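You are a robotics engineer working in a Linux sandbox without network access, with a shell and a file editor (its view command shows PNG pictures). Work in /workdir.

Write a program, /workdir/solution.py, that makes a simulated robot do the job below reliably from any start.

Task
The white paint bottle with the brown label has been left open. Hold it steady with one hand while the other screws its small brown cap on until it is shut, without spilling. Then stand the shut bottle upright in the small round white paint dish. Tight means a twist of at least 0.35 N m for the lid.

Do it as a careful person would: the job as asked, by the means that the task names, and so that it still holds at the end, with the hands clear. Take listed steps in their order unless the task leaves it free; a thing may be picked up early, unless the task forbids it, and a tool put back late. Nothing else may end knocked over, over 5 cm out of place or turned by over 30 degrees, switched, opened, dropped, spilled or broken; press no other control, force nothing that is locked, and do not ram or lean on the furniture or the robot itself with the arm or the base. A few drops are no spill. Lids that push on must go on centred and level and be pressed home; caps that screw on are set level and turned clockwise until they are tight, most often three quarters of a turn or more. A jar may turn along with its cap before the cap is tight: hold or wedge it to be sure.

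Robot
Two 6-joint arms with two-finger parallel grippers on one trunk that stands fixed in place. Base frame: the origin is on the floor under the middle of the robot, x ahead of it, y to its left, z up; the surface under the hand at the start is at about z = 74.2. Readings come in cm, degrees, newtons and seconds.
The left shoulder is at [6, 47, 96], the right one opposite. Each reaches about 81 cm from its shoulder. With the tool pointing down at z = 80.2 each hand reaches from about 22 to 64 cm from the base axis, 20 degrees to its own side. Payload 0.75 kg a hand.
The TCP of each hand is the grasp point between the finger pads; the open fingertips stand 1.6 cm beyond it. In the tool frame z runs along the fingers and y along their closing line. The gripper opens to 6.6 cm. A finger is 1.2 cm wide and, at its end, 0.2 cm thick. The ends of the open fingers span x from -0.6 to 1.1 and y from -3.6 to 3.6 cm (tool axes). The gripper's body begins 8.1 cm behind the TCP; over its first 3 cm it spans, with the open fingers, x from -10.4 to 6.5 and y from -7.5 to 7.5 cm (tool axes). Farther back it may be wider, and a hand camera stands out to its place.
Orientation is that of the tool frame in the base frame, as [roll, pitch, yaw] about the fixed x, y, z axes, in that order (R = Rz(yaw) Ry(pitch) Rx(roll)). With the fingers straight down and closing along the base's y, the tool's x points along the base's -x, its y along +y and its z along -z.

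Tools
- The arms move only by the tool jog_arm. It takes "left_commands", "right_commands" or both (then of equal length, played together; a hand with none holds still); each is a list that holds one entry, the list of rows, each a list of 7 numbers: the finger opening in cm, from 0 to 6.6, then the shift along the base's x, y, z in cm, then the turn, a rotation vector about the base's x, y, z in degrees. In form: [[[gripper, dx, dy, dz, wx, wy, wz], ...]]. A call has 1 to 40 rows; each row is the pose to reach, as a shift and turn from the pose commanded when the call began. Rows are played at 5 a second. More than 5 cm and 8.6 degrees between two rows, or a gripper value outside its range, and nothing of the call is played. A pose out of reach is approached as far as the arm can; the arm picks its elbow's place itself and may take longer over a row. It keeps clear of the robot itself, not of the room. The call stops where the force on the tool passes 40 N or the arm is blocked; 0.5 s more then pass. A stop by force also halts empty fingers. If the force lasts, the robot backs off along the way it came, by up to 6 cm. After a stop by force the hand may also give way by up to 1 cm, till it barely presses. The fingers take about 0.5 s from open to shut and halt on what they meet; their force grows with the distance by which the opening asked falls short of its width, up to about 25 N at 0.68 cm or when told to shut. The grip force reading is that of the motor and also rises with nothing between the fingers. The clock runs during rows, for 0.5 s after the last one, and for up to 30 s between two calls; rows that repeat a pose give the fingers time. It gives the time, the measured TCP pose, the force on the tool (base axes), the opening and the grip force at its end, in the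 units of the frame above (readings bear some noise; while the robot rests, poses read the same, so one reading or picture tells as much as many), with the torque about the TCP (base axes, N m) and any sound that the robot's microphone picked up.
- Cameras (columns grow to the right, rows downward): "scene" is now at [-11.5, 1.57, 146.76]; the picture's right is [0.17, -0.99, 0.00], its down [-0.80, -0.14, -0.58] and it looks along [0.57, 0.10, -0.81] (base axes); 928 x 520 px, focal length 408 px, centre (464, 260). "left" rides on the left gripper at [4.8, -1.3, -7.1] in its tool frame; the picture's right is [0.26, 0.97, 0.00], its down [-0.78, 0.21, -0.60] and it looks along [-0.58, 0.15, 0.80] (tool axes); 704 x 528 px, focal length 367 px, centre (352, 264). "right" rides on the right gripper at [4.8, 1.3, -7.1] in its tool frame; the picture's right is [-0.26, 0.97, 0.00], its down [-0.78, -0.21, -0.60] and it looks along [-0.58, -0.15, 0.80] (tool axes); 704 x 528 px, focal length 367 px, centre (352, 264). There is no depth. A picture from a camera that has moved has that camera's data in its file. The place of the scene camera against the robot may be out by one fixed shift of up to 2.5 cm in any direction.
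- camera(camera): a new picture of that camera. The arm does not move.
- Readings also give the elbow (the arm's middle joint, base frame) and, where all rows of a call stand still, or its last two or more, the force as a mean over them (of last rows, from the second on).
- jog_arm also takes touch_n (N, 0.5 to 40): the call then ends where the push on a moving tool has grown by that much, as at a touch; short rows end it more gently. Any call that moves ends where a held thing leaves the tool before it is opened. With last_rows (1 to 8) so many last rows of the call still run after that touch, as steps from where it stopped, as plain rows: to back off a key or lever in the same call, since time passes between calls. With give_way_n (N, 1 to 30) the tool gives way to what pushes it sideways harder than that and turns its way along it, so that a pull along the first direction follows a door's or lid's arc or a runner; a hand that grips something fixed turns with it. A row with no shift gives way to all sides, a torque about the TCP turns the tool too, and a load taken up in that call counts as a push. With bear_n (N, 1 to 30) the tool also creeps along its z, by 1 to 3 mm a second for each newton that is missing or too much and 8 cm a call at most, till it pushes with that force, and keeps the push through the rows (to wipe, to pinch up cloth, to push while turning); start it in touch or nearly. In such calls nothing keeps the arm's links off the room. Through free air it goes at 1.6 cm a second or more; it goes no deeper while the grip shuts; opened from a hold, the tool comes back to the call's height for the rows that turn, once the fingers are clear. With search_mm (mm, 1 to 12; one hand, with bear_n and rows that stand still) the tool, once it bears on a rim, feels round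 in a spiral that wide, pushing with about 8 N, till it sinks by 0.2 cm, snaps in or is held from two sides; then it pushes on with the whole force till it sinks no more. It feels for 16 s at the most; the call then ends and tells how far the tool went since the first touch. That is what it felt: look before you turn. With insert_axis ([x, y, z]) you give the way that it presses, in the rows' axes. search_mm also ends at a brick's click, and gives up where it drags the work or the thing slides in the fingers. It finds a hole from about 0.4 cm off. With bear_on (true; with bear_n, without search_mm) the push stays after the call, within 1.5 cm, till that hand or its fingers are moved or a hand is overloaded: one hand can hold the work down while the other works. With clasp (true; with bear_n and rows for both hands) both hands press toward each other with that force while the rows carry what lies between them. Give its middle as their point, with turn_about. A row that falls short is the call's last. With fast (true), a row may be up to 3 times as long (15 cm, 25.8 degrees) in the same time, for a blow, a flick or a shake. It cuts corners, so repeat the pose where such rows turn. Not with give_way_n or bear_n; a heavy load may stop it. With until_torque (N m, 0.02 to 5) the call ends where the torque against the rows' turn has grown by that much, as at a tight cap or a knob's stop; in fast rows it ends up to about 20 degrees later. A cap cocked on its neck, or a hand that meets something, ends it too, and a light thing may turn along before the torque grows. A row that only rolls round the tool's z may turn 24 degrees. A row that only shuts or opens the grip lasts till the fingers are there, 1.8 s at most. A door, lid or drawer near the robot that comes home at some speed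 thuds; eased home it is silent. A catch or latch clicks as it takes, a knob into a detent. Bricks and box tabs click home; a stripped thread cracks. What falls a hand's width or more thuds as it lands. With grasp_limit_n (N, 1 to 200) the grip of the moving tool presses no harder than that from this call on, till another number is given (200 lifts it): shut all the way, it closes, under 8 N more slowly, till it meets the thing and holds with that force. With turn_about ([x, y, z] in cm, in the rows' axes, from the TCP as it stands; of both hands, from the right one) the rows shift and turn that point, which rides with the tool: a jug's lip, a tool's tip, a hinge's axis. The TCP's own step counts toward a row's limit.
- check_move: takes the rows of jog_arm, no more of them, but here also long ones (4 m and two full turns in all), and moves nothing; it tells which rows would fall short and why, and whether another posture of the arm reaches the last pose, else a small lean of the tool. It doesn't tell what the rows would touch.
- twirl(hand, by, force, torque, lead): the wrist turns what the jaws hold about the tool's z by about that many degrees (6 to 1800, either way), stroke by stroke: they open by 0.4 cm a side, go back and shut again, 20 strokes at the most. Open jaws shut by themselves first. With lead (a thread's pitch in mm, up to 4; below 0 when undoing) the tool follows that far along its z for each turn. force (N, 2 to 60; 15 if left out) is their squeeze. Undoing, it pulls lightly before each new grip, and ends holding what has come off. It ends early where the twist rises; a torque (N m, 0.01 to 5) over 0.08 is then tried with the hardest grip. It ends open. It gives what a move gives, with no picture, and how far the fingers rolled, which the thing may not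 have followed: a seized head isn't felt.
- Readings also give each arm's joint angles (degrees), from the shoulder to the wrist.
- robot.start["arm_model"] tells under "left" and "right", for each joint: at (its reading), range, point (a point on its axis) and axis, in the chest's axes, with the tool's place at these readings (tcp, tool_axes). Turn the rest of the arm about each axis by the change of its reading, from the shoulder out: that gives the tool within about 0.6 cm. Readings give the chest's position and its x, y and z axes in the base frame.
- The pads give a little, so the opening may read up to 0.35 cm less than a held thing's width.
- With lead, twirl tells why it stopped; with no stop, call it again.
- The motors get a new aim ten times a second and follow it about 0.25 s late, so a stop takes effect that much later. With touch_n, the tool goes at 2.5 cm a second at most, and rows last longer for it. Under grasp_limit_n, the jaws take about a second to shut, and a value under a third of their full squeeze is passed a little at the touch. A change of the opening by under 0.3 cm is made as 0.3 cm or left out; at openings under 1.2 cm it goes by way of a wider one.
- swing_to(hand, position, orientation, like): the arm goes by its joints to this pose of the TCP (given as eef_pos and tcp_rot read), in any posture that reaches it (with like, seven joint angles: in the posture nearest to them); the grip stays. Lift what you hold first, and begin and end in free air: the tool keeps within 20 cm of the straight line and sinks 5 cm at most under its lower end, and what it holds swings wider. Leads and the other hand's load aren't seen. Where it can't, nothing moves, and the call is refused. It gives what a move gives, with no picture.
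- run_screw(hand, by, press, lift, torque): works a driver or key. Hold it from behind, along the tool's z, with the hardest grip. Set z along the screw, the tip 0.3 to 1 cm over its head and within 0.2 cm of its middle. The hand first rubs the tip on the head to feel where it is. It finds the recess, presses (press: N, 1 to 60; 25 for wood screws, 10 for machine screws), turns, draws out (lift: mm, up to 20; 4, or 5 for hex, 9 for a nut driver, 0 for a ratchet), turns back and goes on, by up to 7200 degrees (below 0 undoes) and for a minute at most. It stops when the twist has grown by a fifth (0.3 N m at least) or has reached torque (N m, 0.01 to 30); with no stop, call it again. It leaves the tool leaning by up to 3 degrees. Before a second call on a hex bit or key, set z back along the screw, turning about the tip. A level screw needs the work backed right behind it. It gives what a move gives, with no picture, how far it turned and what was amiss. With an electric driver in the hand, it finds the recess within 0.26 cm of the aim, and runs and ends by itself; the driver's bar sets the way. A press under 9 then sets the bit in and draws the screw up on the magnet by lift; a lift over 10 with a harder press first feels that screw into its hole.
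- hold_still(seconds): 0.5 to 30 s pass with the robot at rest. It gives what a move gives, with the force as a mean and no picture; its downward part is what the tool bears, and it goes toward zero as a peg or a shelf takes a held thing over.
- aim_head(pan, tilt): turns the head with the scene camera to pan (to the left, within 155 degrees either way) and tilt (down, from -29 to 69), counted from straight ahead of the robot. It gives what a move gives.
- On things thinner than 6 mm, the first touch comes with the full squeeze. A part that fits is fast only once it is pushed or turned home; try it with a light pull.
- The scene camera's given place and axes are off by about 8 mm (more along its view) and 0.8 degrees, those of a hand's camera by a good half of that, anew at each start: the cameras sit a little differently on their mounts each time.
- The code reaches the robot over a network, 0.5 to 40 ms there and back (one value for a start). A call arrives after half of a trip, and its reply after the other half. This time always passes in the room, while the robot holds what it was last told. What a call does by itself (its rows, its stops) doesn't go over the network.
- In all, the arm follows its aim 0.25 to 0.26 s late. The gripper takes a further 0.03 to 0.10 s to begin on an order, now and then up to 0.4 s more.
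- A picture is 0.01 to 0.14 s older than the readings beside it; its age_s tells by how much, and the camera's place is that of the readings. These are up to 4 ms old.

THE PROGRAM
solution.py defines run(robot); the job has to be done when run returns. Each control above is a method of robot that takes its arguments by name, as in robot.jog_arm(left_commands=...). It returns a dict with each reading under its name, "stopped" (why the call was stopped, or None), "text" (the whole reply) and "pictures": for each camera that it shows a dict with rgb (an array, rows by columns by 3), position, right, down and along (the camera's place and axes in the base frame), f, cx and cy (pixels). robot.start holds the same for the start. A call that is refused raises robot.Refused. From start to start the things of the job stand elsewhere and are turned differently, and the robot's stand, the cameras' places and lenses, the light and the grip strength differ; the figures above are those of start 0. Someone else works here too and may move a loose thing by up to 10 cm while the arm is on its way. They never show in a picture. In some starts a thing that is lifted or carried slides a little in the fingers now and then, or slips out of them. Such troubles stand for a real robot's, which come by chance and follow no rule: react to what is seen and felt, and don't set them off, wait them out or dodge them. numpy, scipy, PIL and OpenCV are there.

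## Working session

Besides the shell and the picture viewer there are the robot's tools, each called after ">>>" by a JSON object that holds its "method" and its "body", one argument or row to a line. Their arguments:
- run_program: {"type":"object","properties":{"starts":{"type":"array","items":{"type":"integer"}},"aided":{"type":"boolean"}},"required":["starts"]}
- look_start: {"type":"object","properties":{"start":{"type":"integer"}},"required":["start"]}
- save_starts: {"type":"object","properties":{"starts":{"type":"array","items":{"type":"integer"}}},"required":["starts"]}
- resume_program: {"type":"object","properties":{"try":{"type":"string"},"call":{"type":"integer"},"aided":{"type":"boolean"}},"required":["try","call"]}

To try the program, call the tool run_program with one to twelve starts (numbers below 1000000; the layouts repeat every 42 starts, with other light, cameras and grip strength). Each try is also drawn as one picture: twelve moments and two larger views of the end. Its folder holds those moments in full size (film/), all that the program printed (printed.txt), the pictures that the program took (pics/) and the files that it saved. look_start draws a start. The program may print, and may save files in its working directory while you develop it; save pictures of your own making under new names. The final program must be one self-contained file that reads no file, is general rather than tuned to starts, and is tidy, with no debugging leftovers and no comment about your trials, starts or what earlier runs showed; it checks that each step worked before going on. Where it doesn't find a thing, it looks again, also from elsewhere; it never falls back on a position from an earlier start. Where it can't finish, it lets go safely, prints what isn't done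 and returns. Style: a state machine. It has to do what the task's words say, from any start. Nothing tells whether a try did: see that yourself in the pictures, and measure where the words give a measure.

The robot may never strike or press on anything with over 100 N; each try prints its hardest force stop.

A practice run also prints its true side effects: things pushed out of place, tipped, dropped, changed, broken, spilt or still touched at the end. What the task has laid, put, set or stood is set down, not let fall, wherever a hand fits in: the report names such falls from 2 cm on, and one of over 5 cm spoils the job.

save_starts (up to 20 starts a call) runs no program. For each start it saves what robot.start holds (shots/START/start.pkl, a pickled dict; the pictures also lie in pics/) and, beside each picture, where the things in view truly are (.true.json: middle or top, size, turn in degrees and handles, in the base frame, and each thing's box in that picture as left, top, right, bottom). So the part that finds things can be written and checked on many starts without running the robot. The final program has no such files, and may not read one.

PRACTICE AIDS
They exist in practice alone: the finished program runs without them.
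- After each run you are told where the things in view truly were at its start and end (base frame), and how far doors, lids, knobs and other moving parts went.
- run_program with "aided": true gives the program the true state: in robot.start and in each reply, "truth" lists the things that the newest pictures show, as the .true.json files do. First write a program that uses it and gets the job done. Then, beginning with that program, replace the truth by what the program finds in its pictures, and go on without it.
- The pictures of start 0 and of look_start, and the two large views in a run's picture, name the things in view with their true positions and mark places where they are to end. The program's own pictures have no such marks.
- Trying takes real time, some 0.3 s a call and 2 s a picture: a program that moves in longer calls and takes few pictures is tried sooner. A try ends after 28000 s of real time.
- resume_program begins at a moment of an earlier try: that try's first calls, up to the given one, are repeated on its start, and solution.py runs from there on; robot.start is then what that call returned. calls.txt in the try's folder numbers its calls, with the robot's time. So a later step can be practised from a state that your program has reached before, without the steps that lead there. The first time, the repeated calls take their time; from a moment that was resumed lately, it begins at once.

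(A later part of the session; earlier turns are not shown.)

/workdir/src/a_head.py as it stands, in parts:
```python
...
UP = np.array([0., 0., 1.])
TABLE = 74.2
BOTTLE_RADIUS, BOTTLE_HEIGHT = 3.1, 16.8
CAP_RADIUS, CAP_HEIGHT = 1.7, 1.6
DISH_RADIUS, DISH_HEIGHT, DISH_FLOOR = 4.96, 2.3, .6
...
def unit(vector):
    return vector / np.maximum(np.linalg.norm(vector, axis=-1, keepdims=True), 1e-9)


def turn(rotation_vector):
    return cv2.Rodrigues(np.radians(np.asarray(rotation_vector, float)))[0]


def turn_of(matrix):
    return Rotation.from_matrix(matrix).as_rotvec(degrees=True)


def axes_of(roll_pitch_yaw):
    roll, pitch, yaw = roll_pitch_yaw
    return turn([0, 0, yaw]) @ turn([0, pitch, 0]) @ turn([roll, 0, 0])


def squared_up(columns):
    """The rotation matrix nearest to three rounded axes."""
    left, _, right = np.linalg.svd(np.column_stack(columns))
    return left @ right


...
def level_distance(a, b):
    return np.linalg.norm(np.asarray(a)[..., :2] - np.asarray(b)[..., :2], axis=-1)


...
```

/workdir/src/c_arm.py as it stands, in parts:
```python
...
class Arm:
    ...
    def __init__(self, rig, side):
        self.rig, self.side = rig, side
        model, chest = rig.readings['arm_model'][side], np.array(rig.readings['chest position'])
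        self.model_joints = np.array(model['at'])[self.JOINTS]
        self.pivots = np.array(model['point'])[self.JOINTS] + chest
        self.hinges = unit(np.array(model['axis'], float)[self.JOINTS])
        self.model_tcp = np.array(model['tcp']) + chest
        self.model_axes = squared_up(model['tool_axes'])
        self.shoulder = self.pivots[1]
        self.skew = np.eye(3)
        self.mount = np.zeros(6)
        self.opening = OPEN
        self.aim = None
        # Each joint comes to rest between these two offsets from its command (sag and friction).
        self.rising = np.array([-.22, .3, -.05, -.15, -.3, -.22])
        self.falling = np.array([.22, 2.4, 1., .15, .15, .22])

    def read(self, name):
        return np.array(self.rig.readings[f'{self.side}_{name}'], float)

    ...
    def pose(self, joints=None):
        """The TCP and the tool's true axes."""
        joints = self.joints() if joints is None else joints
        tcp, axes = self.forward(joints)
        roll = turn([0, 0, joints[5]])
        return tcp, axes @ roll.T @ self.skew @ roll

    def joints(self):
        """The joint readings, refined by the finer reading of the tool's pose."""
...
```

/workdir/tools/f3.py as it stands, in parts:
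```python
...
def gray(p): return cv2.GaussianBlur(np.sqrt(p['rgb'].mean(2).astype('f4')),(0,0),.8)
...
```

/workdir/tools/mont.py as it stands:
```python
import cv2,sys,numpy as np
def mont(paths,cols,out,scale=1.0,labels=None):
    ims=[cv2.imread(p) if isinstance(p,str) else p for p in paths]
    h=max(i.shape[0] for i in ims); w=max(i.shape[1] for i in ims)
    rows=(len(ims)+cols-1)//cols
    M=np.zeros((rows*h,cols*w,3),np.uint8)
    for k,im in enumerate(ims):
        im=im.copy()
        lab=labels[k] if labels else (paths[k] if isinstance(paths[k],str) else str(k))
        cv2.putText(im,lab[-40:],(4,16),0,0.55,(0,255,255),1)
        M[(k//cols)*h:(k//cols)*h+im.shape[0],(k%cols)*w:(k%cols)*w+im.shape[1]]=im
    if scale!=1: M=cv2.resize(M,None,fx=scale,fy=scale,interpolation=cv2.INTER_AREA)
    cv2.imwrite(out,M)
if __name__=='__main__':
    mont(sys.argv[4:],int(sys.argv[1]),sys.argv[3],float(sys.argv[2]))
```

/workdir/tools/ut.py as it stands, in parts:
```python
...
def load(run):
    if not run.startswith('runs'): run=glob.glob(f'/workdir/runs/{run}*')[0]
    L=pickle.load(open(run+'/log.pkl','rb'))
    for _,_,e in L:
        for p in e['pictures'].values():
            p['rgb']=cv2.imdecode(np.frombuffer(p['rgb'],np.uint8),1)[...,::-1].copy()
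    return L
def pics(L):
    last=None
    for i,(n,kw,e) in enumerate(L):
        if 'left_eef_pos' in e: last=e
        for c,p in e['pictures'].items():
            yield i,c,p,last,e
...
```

```bash
cd /workdir; python3 - <<'E'
import pickle,numpy as np
np.set_printoptions(precision=2,suppress=True)
for s in (0,1,2,3):
  d=pickle.load(open(f'shots/{s}/start.pkl','rb'))
  for h in ('left','right'):
    m=d['arm_model'][h]; A=np.array(m['tool_axes']); 
    print(h,A@(np.array(m['point'][6])-m['tcp']),A@np.array(m['axis'][6]),A@(np.array(m['point'][5])-m['tcp']))
print(m['range'])
E
cat > src/b_vision.py <<'E'

# ---------------------------------------------------------------- pictures

class View:
    """A picture together with the place and axes of its camera."""

    def __init__(self, picture, origin, axes):
        self.origin, self.axes = origin, axes
        self.focal, self.centre = picture['f'], np.array([picture['cx'], picture['cy']]) - .5
        self.gray = cv2.cvtColor(np.ascontiguousarray(picture['rgb']), cv2.COLOR_RGB2GRAY)
        colour = cv2.GaussianBlur(picture['rgb'].astype(np.float32), (0, 0), .8)
        self.tones = np.sqrt(colour)
        self.light = self.tones.mean(axis=2)
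        redness = np.log((colour[..., 0] + 6) / (colour[..., 1] + 6))
        redness -= np.median(redness)
        self.brown = np.clip((redness - .06) / .18, 0, 1)
        self.teal = np.clip((-redness - .2) / .2, 0, 1)
        self.clear = np.ones(self.gray.shape, np.float32)

    def project(self, points):
        local = (points - self.origin) @ self.axes
        return self.centre + self.focal * local[..., :2] / np.maximum(local[..., 2:], .05)

    def blank_out(self, corners):
        """Leave out of account what lies behind the hull of these points."""
        hull = cv2.convexHull(np.clip(self.project(corners), -3000, 3000).astype(np.int32))
        cv2.fillConvexPoly(self.clear, hull, 0)


def sample(image, pixels):
    return map_coordinates(image, [pixels[..., 1], pixels[..., 0]], order=1)


class Outline:
    """Points on the edges of a model: place, direction along and across the edge, and what lies inside."""

    def __init__(self):
        self.points, self.along, self.outward = np.zeros((3, 0, 3))
        self.kinds = np.zeros(0, str)

    def add(self, points, along, outward, kind):
        self.points = np.vstack([self.points, points])
        self.along = np.vstack([self.along, np.broadcast_to(along, points.shape)])
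        self.outward = np.vstack([self.outward, np.broadcast_to(outward, points.shape)])
        self.kinds = np.r_[self.kinds, [kind] * len(points)]

    def arc(self, eye, radius, z, first, last, kind, outward=None, count=16):
        """Part of a circle round the model's axis, in degrees from the side that faces the eye."""
        radial = round_axis(eye, np.linspace(first, last, count))
        self.add(radius * radial + z * UP, np.cross(UP, radial), radial if outward is None else outward, kind)

    def flanks(self, eye, lower, upper, kind, count=6):
        """The two silhouette lines of the cone between two (radius, z) pairs."""
        angle = grazing_angle(eye, lower, upper)
        if angle < 150:
            for radial in round_axis(eye, np.array([-angle, angle])):
                start, end = lower[0] * radial + lower[1] * UP, upper[0] * radial + upper[1] * UP
                self.add(np.linspace(start, end, count), unit(end - start), radial, kind)


def round_axis(eye, angles):
    angles = np.radians(angles) + np.arctan2(eye[1], eye[0])
    return np.column_stack([np.cos(angles), np.sin(angles), np.zeros(len(angles))])


def grazing_angle(eye, lower, upper):
    slope = (upper[0] - lower[0]) / (upper[1] - lower[1])
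    return np.degrees(np.arccos(np.clip((lower[0] + slope * (eye[2] - lower[1])) / np.hypot(eye[0], eye[1]), -1, 1)))


def find_edges(view, pixels, normals, kinds, span):
    """For each outline point the nearest fitting edge along its normal, and whether there is one."""
    offsets = np.arange(-span - 2.5, span + 2.6, .5)
    line = pixels[:, None] + offsets[:, None] * normals[:, None]
    tones = np.stack([sample(view.tones[..., k], line) for k in range(3)], axis=-1)
    strength = np.linalg.norm(tones[:, 6:-2] - tones[:, 2:-6], axis=-1)
    brown, light = sample(view.brown, line), tones.mean(axis=-1)
    browner, lighter = brown[:, :-8] - brown[:, 8:], light[:, :-8] - light[:, 8:]
    kinds = kinds[:, None]
    suits = np.clip(np.select([kinds == 'brown', kinds == 'light'], [3 * browner - .3, lighter], -lighter), 0, 1)
    peak = (strength[:, 1:-1] >= strength[:, :-2]) & (strength[:, 1:-1] > strength[:, 2:])
    score = peak * (np.sqrt(strength) * suits)[:, 1:-1] * np.exp(-.5 * (offsets[5:-5] / span) ** 2)
    rows, best = np.arange(len(pixels)), score.argmax(axis=1)
    before, at, after = (strength[rows, best + k] for k in range(3))
    shift = offsets[5:-5][best] + .25 * (after - before) / np.maximum(2 * at - before - after, 1e-6)
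    visible = sample(view.clear, line).min(axis=1) > .5
    return pixels + np.clip(shift, -span, span)[:, None] * normals, visible & (score[rows, best] > .3), visible


Fit = namedtuple('Fit', 'place axes share count')


def fit_outline(view, outline_for, place, axes, place_slack, turn_slack, spans=(10, 6, 3, 2)):
    """Shift and turn a model till its outline lies on the picture's edges.

    The slacks say how far the first guess may be out. The result tells which share of the
    visible outline points, and how many, found their edge."""
    slack = np.r_[np.broadcast_to(place_slack, 3), np.broadcast_to(turn_slack, 3)]
    change = np.zeros(6)

    def placed(change):
        return place + change[:3] * slack[:3], turn(change[3:] * slack[3:]) @ axes

    for span in spans:
        origin, frame = placed(change)
        outline = outline_for((view.origin - origin) @ frame)
        pixels, ahead, aside = (view.project(origin + (outline.points + .01 * step) @ frame.T)
                                for step in (0, outline.along, outline.outward))
        normals = unit(ahead - pixels)[:, ::-1] * [1, -1]
        normals *= np.sign(((aside - pixels) * normals).sum(axis=1, keepdims=True))
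        edges, found, visible = find_edges(view, pixels, normals, outline.kinds, span)

        def misfit(change):
            origin, frame = placed(change)
            gaps = ((view.project(origin + outline.points @ frame.T) - edges) * normals).sum(axis=1)
            return np.r_[gaps[found], change]
        result = least_squares(misfit, change, loss=edge_loss, f_scale=span / 3, max_nfev=20)
        change = result.x
    count = int((np.abs(result.fun[:-6]) < 1).sum())
    return Fit(*placed(change), count / max(visible.sum(), 1), count)


def edge_loss(squares):
    """Cauchy's loss for the edges, and plain squares for the last six terms, which hold the first guess."""
    loss = np.array([np.log1p(squares), 1 / (1 + squares), -1 / (1 + squares) ** 2])
    loss[:, -6:] = [squares[-6:], np.ones(6), np.zeros(6)]
    return loss


def room_turn(view, room, search, slack):
    """The turn of the camera that makes the picture's straight edges run along the room's three directions."""
    segments = cv2.createLineSegmentDetector().detect(view.gray)[0]
    segments = np.zeros((0, 2, 2)) if segments is None else segments.reshape(-1, 2, 2)
    lengths = np.linalg.norm(segments[:, 0] - segments[:, 1], axis=1)
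    keep = (lengths > 22) & (sample(view.clear, segments.mean(axis=1)) > .5)
    rays = np.dstack([(segments[keep] - view.centre) / view.focal, np.ones((keep.sum(), 2))])
    planes, weights = unit(np.cross(rays[:, 0], rays[:, 1])) @ view.axes.T, np.minimum(lengths[keep], 120) / 60

    def misfit(correction):
        return np.degrees(np.abs(planes @ turn(correction).T @ room).min(axis=1))

    def agreement(correction):
        return np.exp(-(misfit(correction) / .7) ** 2) @ weights - .05 * np.sum((correction / slack) ** 2)
    correction = max(search, key=agreement)
    for width in (.7, .4, .25):
        correction = least_squares(lambda c: np.r_[misfit(c) * weights, .25 * c / slack], correction,
                                   loss='arctan', f_scale=width).x
    return correction


def grid(*ranges):
    return np.stack(np.meshgrid(*ranges), axis=-1).reshape(-1, len(ranges))


# ---------------------------------------------------------------- models of the things

BAND = (5.7, 8.3)
RING_RADIUS, RING = 1.66, (14.98, 15.2)
NECK_RADIUS = 1.38


def bottle_outline(eye, mouth=True):
    outline = Outline()
    front = grazing_angle(eye, (BOTTLE_RADIUS, 0), (BOTTLE_RADIUS, 1)) - 12
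    if front > 10:
        outline.arc(eye, BOTTLE_RADIUS, BAND[0], -front, front, 'brown', -UP)
        outline.arc(eye, BOTTLE_RADIUS, BAND[1], -front, front, 'brown', UP)
        outline.flanks(eye, (BOTTLE_RADIUS, BAND[0] + .3), (BOTTLE_RADIUS, BAND[1] - .3), 'brown')
        outline.flanks(eye, (BOTTLE_RADIUS, 1), (BOTTLE_RADIUS, BAND[0] - .5), 'light', 4)
        outline.flanks(eye, (BOTTLE_RADIUS, BAND[1] + .5), (BOTTLE_RADIUS, 11.3), 'light', 4)
    if eye[2] > RING[1] + 1:
        outline.arc(eye, RING_RADIUS, RING[0], -85, 85, 'brown', count=24)
        if mouth:
            outline.arc(eye, NECK_RADIUS, RING[1], -70, 70, 'brown', -round_axis(eye, np.linspace(-70, 70, 16)))
    else:
        outline.arc(eye, RING_RADIUS, RING[1], -75, 75, 'brown', UP, 24)
    if mouth and eye[2] > BOTTLE_HEIGHT + 2:
        outline.arc(eye, 1.3, BOTTLE_HEIGHT, -172, 172, 'dark', count=24)
    return outline


def cap_outline(eye):
    outline = Outline()
    side = grazing_angle(eye, (CAP_RADIUS, 0), (CAP_RADIUS, 1))
    outline.arc(eye, CAP_RADIUS, 0, 5 - side, side - 5, 'brown', count=24)
    outline.arc(eye, CAP_RADIUS - .05, CAP_HEIGHT, side + 5, 355 - side, 'brown', count=24)
    outline.arc(eye, CAP_RADIUS - .05, CAP_HEIGHT, 15 - side, side - 15, 'brown', UP)
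    outline.flanks(eye, (CAP_RADIUS, .15), (CAP_RADIUS, CAP_HEIGHT - .2), 'brown', 8)
    return outline


def dish_outline(eye):
    outline = Outline()
    outline.arc(eye, DISH_RADIUS, DISH_HEIGHT, -177, 177, 'light', count=60)
    return outline


def finger_lines(gap, side):
    """The tip's far corner and near corner, and the edges that run back from them, in the tool frame."""
    return (np.array([0., side * gap / 2, 1.15]), np.array([-.359, side * .098, -1]),
            np.array([.96, side * (gap / 2 + .22), 1.15]), np.array([.203, side * .425, -1]))


def finger_outline(gap):
    outline, back = Outline(), np.linspace(.25, 3.2, 16)[:, None]
    for side in (-1, 1):
        far, far_edge, near, near_edge = finger_lines(gap, side)
        outline.add(far + back * far_edge, far_edge, [-1, 0, 0], 'dark')
        outline.add(near + .8 * back * near_edge, near_edge, [1, 0, 0], 'dark')
        outline.add(far + np.linspace(.2, .8, 5)[:, None] * [1, 0, 0], [1, 0, 0], [0, -side, 0], 'dark')
    return outline

E
```

```text
left [ 0.01  0.   -9.5 ] [-0.  0. -1.] [ -0.    -0.   -19.98]
right [ 0.   0.  -9.5] [0. 0. 1.] [ -0.01   0.   -19.97]
left [-0.01 -0.01 -9.49] [-0.  0. -1.] [ -0.02  -0.   -19.97]
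right [-0.   0.  -9.5] [0. 0. 1.] [ -0.02   0.01 -19.98]
left [ 0.   -0.01 -9.5 ] [-0. -0. -1.] [ -0.01  -0.   -19.98]
right [-0.   -0.01 -9.5 ] [ 0. -0.  1.] [ -0.02  -0.01 -19.97]
left [-0.    0.01 -9.5 ] [-0. -0. -1.] [ -0.01   0.01 -19.98]
right [ 0.   0.  -9.5] [0. 0. 1.] [ -0.     0.   -19.97]
[[-175.0, 175.0], [-104.0, 70.0], [0.0, 0.0], [2.0, 178.0], [-175.0, 175.0], [-105.0, 126.0], [-175.0, 175.0]]
```

```bash
cd /workdir; python3 - <<'E'
import re
s=open('src/c_arm.py').read()
s=s.replace("        self.shoulder = self.pivots[1]\n","        self.shoulder = self.pivots[1]\n        self.roll_axis = np.round(self.hinges[5] @ self.model_axes)\n")
s=s.replace("roll = turn([0, 0, joints[5]])","roll = turn(self.roll_axis * joints[5])")
open('src/c_arm.py','w').write(s)
E
cat > tools/vt.py <<'E'
import sys,types,time; sys.path.insert(0,'/workdir/tools')
from ut import load,pics,mont,pickle,glob
import warnings; warnings.filterwarnings('ignore')
exec(''.join(open(f).read() for f in sorted(glob.glob('/workdir/src/[a-z]_*.py'))))
ROOM=turn([0,0,45])
def rawview(p): 
    v=View(p,np.array(p['position'],float),squared_up([p['right'],p['down'],p['along']])); v.rgb=p['rgb']; return v
def canvas(view,s=2): return cv2.resize((255*(view.rgb[...,::-1]/255.)**.7).astype(np.uint8),None,fx=s,fy=s,interpolation=cv2.INTER_CUBIC)
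def residuals(view,outline_for,fit,span=3):
    o=outline_for((view.origin-fit.place)@fit.axes)
    px,a,b=(view.project(fit.place+(o.points+.01*st)@fit.axes.T) for st in (0,o.along,o.outward))
    n=unit(a-px)[:,::-1]*[1,-1]; n*=np.sign(((b-px)*n).sum(1,keepdims=True))
    e,f,vis=find_edges(view,px,n,o.kinds,span); return o,px,n,e,f,vis
def draw(im,view,outline_for,fit,s=2):
    o,px,n,e,f,vis=residuals(view,outline_for,fit)
    for p,q,ok,v in zip(px,e,f,vis):
        good=ok and np.linalg.norm(p-q)<1
        cv2.circle(im,tuple(np.clip(((p+.5)*s-.5)*16,-1e6,1e6).astype(int).tolist()),24,(0,255,0) if good else (0,0,255) if v else (255,0,0),-1,cv2.LINE_AA,4)
    return px
def cropto(im,px,s=2,size=480,pad=25):
    px=px[(px>0).all(1)&(px<[im.shape[1]/s,im.shape[0]/s]).all(1)]
    if not len(px): return cv2.resize(im,(size,size))
    c=(px.min(0)+px.max(0))/2*s; w=int((np.ptp(px,axis=0).max()/2+pad)*s)
    return cv2.resize(cv2.getRectSubPix(im,(2*w,2*w),tuple(c.tolist())),(size,size),interpolation=cv2.INTER_AREA)
NAMES={'b':'sepia wash bottle','c':'lid','d':'paint dish'}
HALF={'b':8.4,'c':.8,'d':1.15}
def truth_at(L,i):
    t={}
    for n,kw,e in L[:i+1]:
        for x in e.get('truth') or []: t[x['name']]=x
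    return {k:np.array(t[n]['centre'])-[0,0,HALF[k]] for k,n in NAMES.items() if n in t},t
E
cat > tools/v1.py <<'E'
from vt import *
L=load('013'); ims=[];lab=[]
E={}
for i,c,p,last,e in pics(L):
    if c=='scene' or i<3: continue
    v=rawview(p); t0=time.time()
    if i in (11,28,34) or c not in E: g=np.arange(-6,6.1,1.); E[c]=v.axes.T@room_turn(v,ROOM,grid(g,g,g),4.)
    R=axes_of(last[c+'_tcp_rot']); tcp=np.array(last[c+'_eef_pos']); Q=turn(v.axes@E[c]); v.axes=Q@v.axes; v.origin=tcp+Q@(v.origin-tcp)
    T,tt=truth_at(L,i)
    im=canvas(v); out=f'{i} {c} '; PX=[]
    fits={}
    for k,of in (('b',bottle_outline),('c',cap_outline)):
        best=None
        for d in grid(*[np.array([-.4,0,.4])]*3):
            f=fit_outline(v,of,T[k]+d,np.eye(3),1.,.01,(16,8))
            if best is None or f.count>best.count: best=f
        f=fit_outline(v,of,best.place,np.eye(3),1.,5 if k=='c' and i>22 else .01,(8,4,2)); fits[k]=f
        px=draw(im,v,of,f); out+=f"{k} {f.place-T[k]} sh {f.share:.2f} {f.count} tilt {turn_of(f.axes)[:2]} "
        PX.append(px)
    print(out,'rel',fits['c'].place-fits['b'].place,T['c']-T['b'],flush=True); ims.append(cropto(im,np.vstack(PX[1:] if i<23 else PX) if c=='right' or i<23 else np.vstack([PX[1],PX[0][-60:]]))); lab.append(f'{i}')
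    if len(ims)==16: break
mont(ims,4,'/workdir/view/a.png',1,lab)
E
time python3 tools/v1.py
```

```text
5 left b [-0.17 -0.55 -0.51] sh 0.69 11 tilt [ 0. -0.] c [-0.11 -0.34 -0.29] sh 1.00 15 tilt [-0. -0.]  rel [10.16 16.61  0.22] [10.1 16.4  0. ]
10 left b [-0.4 -0.4 -0.4] sh 0.00 0 tilt [0. 0.] c [ 0.05 -0.42 -0.33] sh 0.76 61 tilt [0. 0.]  rel [10.55 16.38  0.07] [10.1 16.4  0. ]
15 left b [-0.4 -0.4 -0.4] sh 0.00 0 tilt [0. 0.] c [-0.03 -0.39 -0.26] sh 0.70 56 tilt [0. 0.]  rel [10.47 16.41  0.14] [10.1 16.4  0. ]
20 left b [-0.4 -0.4 -0.4] sh 0.00 0 tilt [0. 0.] c [-0.04 -0.38 -0.23] sh 0.65 52 tilt [0. 0.]  rel [10.46 16.42  0.17] [10.1 16.4  0. ]
22 left b [-0.4 -0.4 -0.4] sh 0.00 0 tilt [0. 0.] c [-0.04 -0.4  -0.28] sh 0.51 41 tilt [0. 0.]  rel [10.56 16.5   0.12] [10.2 16.5  0. ]
28 left b [-0.18 -0.41 -0.35] sh 0.69 22 tilt [0. 0.] c [-0.26 -0.26 -0.14] sh 0.57 46 tilt [-0.02 -0.76]  rel [ 0.22 -0.14 20.71] [ 0.3 -0.3 20.5]
34 right b [-0.82 -0.2   1.13] sh 0.62 77 tilt [-0.  0.] c [-0.65  0.01  1.04] sh 0.50 40 tilt [0.78 0.21]  rel [ 0.47 -0.09 20.41] [ 0.3 -0.3 20.5]
43 left b [-0.29 -0.34 -0.21] sh 0.67 43 tilt [0. 0.] c [-0.25 -0.33 -0.07] sh 0.55 44 tilt [2.28 1.43]  rel [ 0.05  0.02 18.94] [ 0.   0.  18.8]
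44 right b [-0.79 -0.25  1.09] sh 0.62 77 tilt [-0.  0.] c [-0.45  0.04  1.04] sh 0.60 48 tilt [2.76 2.8 ]  rel [ 0.34  0.29 18.75] [ 0.   0.  18.8]
51 left b [-0.31 -0.27 -0.04] sh 0.69 44 tilt [ 0. -0.] c [-0.15 -0.33 -0.28] sh 0.54 43 tilt [4.08 2.39]  rel [ 0.16 -0.05 17.36] [ 0.   0.  17.6]
52 right b [-0.82 -0.23  1.09] sh 0.61 76 tilt [-0.  0.] c [-0.5   0.11  0.92] sh 0.57 46 tilt [2.83 3.23]  rel [ 0.32  0.34 17.44] [ 0.   0.  17.6]
57 left b [-0.28 -0.25 -0.09] sh 0.44 29 tilt [ 0. -0.] c [-0.21 -0.3  -0.22] sh 0.55 44 tilt [3.15 1.98]  rel [ 0.07 -0.05 15.87] [ 0.  0. 16.]
58 right b [-0.84 -0.28  1.16] sh 0.53 66 tilt [0. 0.] c [-0.42  0.13  0.86] sh 0.54 43 tilt [2.82 3.47]  rel [ 0.42  0.42 15.71] [ 0.  0. 16.]
68 left b [-0.33 -0.24 -0.05] sh 0.75 48 tilt [ 0. -0.] c [-0.25 -0.28 -0.11] sh 0.57 46 tilt [2.31 1.34]  rel [ 0.18 -0.14 17.24] [ 0.1 -0.1 17.3]
69 right b [-0.82 -0.24  1.09] sh 0.67 83 tilt [-0. -0.] c [-0.23  0.31  0.87] sh 0.53 42 tilt [3.43 2.22]  rel [ 0.68  0.45 17.08] [ 0.1 -0.1 17.3]
74 left b [-0.28 -0.27 -0.12] sh 0.55 35 tilt [ 0. -0.] c [-0.2  -0.25 -0.15] sh 0.53 42 tilt [3.06 1.57]  rel [ 0.29 -0.17 16.77] [ 0.2 -0.2 16.8]
real	0m10.274s
user	0m10.256s
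sys	0m0.188s
```

View /workdir/view/a.png

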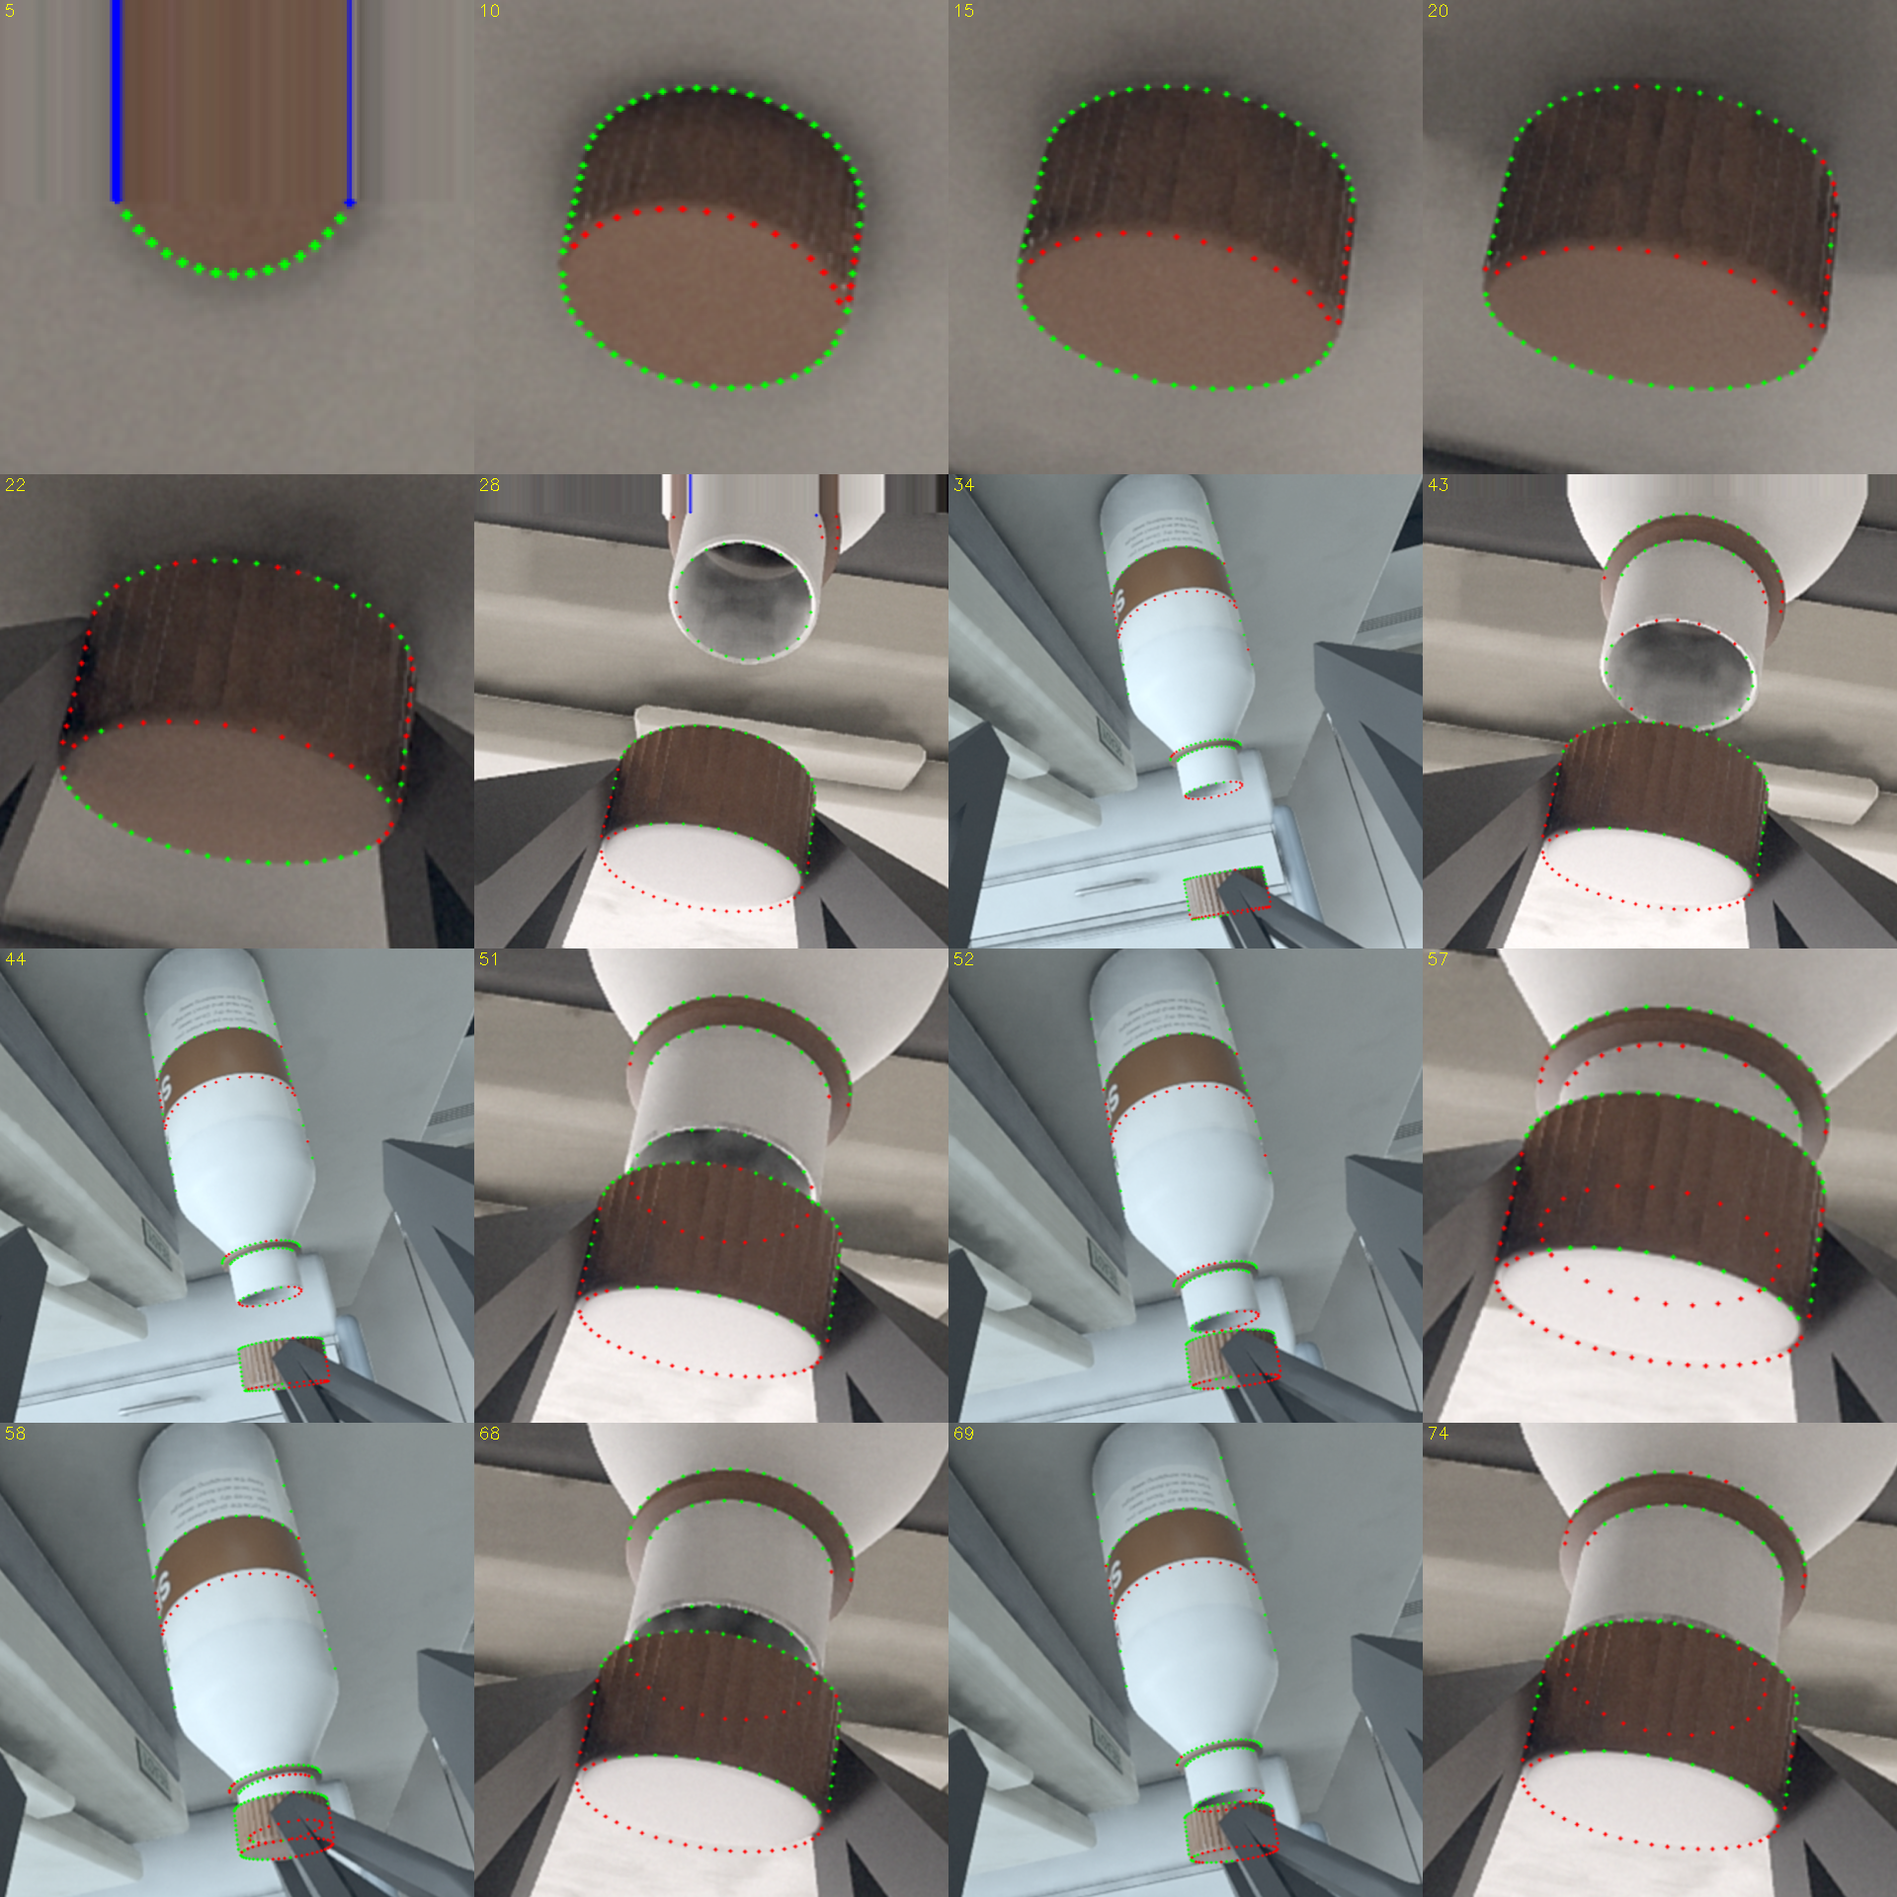

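```bash
cd /workdir; python3 - <<'E'
s=open('src/b_vision.py').read()
s=s.replace("BAND = (5.7, 8.3)","BAND = (5.75, 8.1)")
s+='''
def ring_of(radius, heights, first, last, count=7):
    """Points round a model's axis, whose x points to the eye."""
    flat = radius * round_axis([1, 0], np.linspace(first, last, count))
    return np.vstack([flat + z * UP for z in heights])


Model = namedtuple('Model', 'name radius height outline pattern')

BOTTLE = Model('bottle', BOTTLE_RADIUS, BOTTLE_HEIGHT, bottle_outline, [
    ('brown', 1, ring_of(3.1, (6.2, 6.9, 7.6), -66, 66)), ('brown', -1, ring_of(3.1, (4.9, 9), -66, 66)),
    ('brown', -.5, ring_of(3.9, (6.5, 7.5), -90, 90, 2)), ('brown', .6, ring_of(1.56, (15.15,), -75, 75, 11)),
    ('brown', -.3, ring_of(1.38, (16,), -60, 60)), ('brown', -.3, ring_of(2, (14.2,), -70, 70)),
    ('light', .1, ring_of(2.4, (3, 10.5, 12), -90, 90, 3)), ('light', -.1, ring_of(4, (3, 10.5, 12), -90, 90, 2))])
CAP = Model('cap', CAP_RADIUS, CAP_HEIGHT, cap_outline, [
    ('brown', .6, ring_of(1.55, (.45, .8, 1.15), -70, 70)), ('brown', .4, ring_of(1.15, (1.5,), 0, 324, 10)),
    ('brown', -.6, ring_of(2.3, (-.1,), -90, 90, 9)), ('brown', -.6, ring_of(2.3, (1.7,), 90, 270, 9))])
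DISH = Model('dish', DISH_RADIUS, DISH_HEIGHT, dish_outline, [
    ('teal', .5, ring_of(1, (.6,), 0, 300, 6)),
    ('light', .15, ring_of(4.55, (2.3,), 0, 345, 24)), ('light', -.15, ring_of(5.5, (2.3,), 0, 345, 24))])


def hull_of(model, place, margin=0.):
    return place + ring_of(model.radius + margin, (0, model.height + margin), 0, 330, 12)


def likely_places(view, model, near, spread, rise, count=3):
    """The places round `near` where the picture's colours suit the model best."""
    step = np.clip(spread / 30, .15, .5)
    flat, heights = np.arange(-spread, spread + .01, step), np.arange(-rise, rise + .01, .4)
    places = near + grid(flat, flat, heights)
    facing = unit((view.origin - places) * [1, 1, 0])
    frames = np.stack([facing, np.cross(UP, facing), np.broadcast_to(UP, facing.shape)], axis=1)
    score = np.zeros(len(places))
    for colour, weight, points in model.pattern:
        pixels = view.project(places[:, None] + points @ frames)
        seen = sample(view.clear, pixels)
        values = sample(getattr(view, colour), pixels) * seen
        if colour == 'light':
            values += (1 - seen) * np.median(view.light)
        score += weight * values.mean(axis=1)
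    for _ in range(count):
        best = score.argmax()
        if score[best] < .2:
            return
        yield places[best]
        score[level_distance(places, places[best]) < 1.2] = -1


def locate(view, model, near, spread, rise=.8, tilt=.01):
    """Fit the model to the picture within `spread` of a place; None if it is not there."""
    fits = [fit_outline(view, model.outline, place, np.eye(3), (1, 1, max(rise, .1)), (tilt, tilt, .01),
                        spans=(max(3, .35 * view.focal / np.linalg.norm(place - view.origin)), 3, 3, 2))
            for place in likely_places(view, model, near, spread, rise)]
    return max((fit for fit in fits if fit.share > .4 and fit.count >= 22), key=lambda fit: fit.count, default=None)

'''
open('src/b_vision.py','w').write(s)
E
cat > tools/v2.py <<'E'
from vt import *
import json
ims=[];lab=[]
for s in range(int(sys.argv[1]),int(sys.argv[2])):
    d=pickle.load(open(f'/workdir/shots/{s}/start.pkl','rb')); v=rawview(d['pictures']['scene']); t0=time.time()
    T={t['name']:np.array(t['centre']) for t in json.load(open(f'/workdir/shots/{s}/pics/000_scene.true.json'))['things']}
    out=f'{s} '; im=canvas(v); PX=[]
    for k,m in (('b',BOTTLE),('d',DISH),('c',CAP)):
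        f=locate(v,m,np.array([48,0,TABLE]),36,0)
        if f is None: out+=f"| {k} NONE {'(there)' if NAMES[k] in T else ''}"; continue
        out+=f"| {k} {(f.place-T[NAMES[k]])[:2] if NAMES[k] in T else f.place} {f.share:.2f} {f.count} "
        PX.append(draw(im,v,m.outline,f))
        if k=='b': v.blank_out(hull_of(m,f.place,.1))
    print(out,'%.1fs'%(time.time()-t0),flush=True); ims.append(cropto(im,np.vstack(PX),size=400)); lab.append(str(s))
mont(ims,5,f'/workdir/view/a{sys.argv[1]}.png',1,lab)
E
(python3 tools/v2.py 0 20 > /tmp/o1 2>&1 &  python3 tools/v2.py 20 40 >/tmp/o2 2>&1; wait); cat /tmp/o1 /tmp/o2
```

```text
0 | b [-0.37  0.18] 0.44 55 | d [-0.74  0.06] 1.00 60 | c [0.02 0.28] 0.80 32  0.5s
1 | b [0.94 1.06] 0.40 50 | d [0.46 0.44] 0.55 33 | c [1.07 1.5 ] 0.80 64  0.5s
2 | b NONE (there)| d [1.9  0.59] 0.52 31 | c [3.02 1.5 ] 0.80 64  0.4s
3 | b NONE (there)| d [ 3.17 -0.89] 0.95 57 | c [ 4.36 -0.68] 0.80 64  0.5s
4 | b [1.13 2.47] 0.50 62 | d [1.   2.12] 0.82 49 | c [1.   2.67] 0.80 64  0.4s
5 | b NONE (there)| d [2.8  2.33] 0.67 40 | c [3.01 2.66] 0.80 64  0.4s
6 | b [2.7  0.06] 0.47 58 | d [2.38 0.03] 1.00 60 | c [60.87 12.83 74.19] 0.78 40  0.4s
7 | b [ 0.72 -0.66] 0.44 54 | d [-0.11 -0.36] 0.93 56 | c [ 1.03 -0.32] 0.51 41  0.4s
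8 | b NONE (there)| d [ 1.73 -2.49] 0.50 30 | c [65.33  7.61 74.2 ] 0.69 55  0.5s
9 | b NONE (there)| d [ 3.07 -1.19] 0.77 46 | c [ 3.92 -0.34] 0.80 64  0.4s
10 | b NONE (there)| d [1.66 1.05] 0.78 47 | c NONE (there) 0.4s
11 | b NONE (there)| d [-0.73 -2.37] 0.47 28 | c [ 0.29 -1.69] 0.80 64  0.5s
12 | b [3.18 0.44] 0.45 56 | d [2.73 0.39] 1.00 60 | c [3.37 0.55] 0.80 64  0.4s
13 | b [-0.98 -0.29] 0.50 62 | d [-0.79 -0.47] 1.00 60 | c NONE (there) 0.4s
14 | b NONE (there)| d [ 0.28 -0.32] 0.43 26 | c [1.69 0.26] 0.80 64  0.5s
15 | b [1.77 0.15] 0.43 53 | d [1.18 0.47] 0.80 48 | c [2.2  0.47] 0.80 64  0.4s
16 | b [-0.26  2.02] 0.46 57 | d [-0.23  1.89] 1.00 60 | c [-0.12  2.  ] 0.80 64  0.4s
17 | b [0.67 0.68] 0.47 58 | d [0.24 0.71] 1.00 60 | c [0.78 0.58] 0.82 37  0.4s
18 | b NONE (there)| d [ 0.75 -2.05] 0.63 38 | c [ 1.22 -1.42] 0.76 61  0.5s
19 | b NONE (there)| d [2.84 0.96] 0.72 43 | c [3.36 1.51] 0.80 64  0.4s
20 | b [ 0.25 -1.07] 0.44 54 | d [ 0.29 -1.02] 0.72 43 | c [ 0.69 -0.73] 0.80 64  0.5s
21 | b [ 1.63 -1.46] 0.44 55 | d [ 1.1  -1.46] 0.77 46 | c [ 1.64 -1.38] 0.80 64  0.5s
22 | b NONE (there)| d [ 0.15 -1.27] 0.67 40 | c [ 0.56 -0.4 ] 0.80 64  0.4s
23 | b [ 1.67 -0.87] 0.42 52 | d [ 0.86 -1.19] 0.57 34 | c [ 1.35 -0.7 ] 0.80 64  0.4s
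24 | b [0.51 0.66] 0.44 54 | d [-0.06  0.17] 1.00 60 | c [0.3  0.79] 0.80 64  0.4s
25 | b NONE (there)| d [-1.13 -2.96] 0.63 38 | c [-0.62 -2.58] 0.80 64  0.5s
26 | b NONE (there)| d [-0.28 -2.71] 0.65 39 | c [ 0.17 -2.5 ] 0.80 64  0.4s
27 | b NONE (there)| d [1.09 0.03] 1.00 60 | c [1.59 0.33] 0.80 64  0.4s
28 | b NONE (there)| d [ 0.85 -2.48] 0.50 30 | c [ 2.33 -1.51] 0.80 64  0.4s
29 | b NONE (there)| d [-0.4  -1.51] 0.52 31 | c [ 1.38 -1.11] 0.80 64  0.4s
30 | b [1.2  0.07] 0.44 54 | d [ 0.57 -0.16] 1.00 60 | c [1.01 0.06] 0.80 64  0.4s
31 | b NONE (there)| d [-1.13  0.4 ] 0.98 59 | c NONE (there) 0.4s
32 | b [ 0.08 -1.43] 0.48 59 | d [-0.17 -1.54] 0.97 58 | c [ 0.29 -1.42] 0.80 64  0.5s
33 | b NONE (there)| d [ 0.3  -0.43] 0.50 30 | c [63.6  16.82 74.2 ] 0.80 64  0.5s
34 | b NONE (there)| d [-1.15  1.22] 0.62 37 | c NONE (there) 0.4s
35 | b NONE (there)| d [-2.37 -1.53] 0.82 49 | c [-1.67 -1.42] 0.76 61  0.4s
36 | b [3.59 1.76] 0.44 54 | d [2.69 1.37] 0.78 47 | c [3.34 1.64] 0.80 64  0.4s
37 | b [1.19 0.42] 0.45 56 | d [1.19 0.31] 0.95 57 | c [62.51 16.79 74.19] 0.80 64  0.4s
38 | b NONE (there)| d [ 1.38 -2.3 ] 0.50 30 | c [ 2.61 -1.33] 0.80 64  0.4s
39 | b [1.4  0.48] 0.40 50 | d [1.79 0.24] 1.00 60 | c [1.3  0.28] 0.80 64  0.4s
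```

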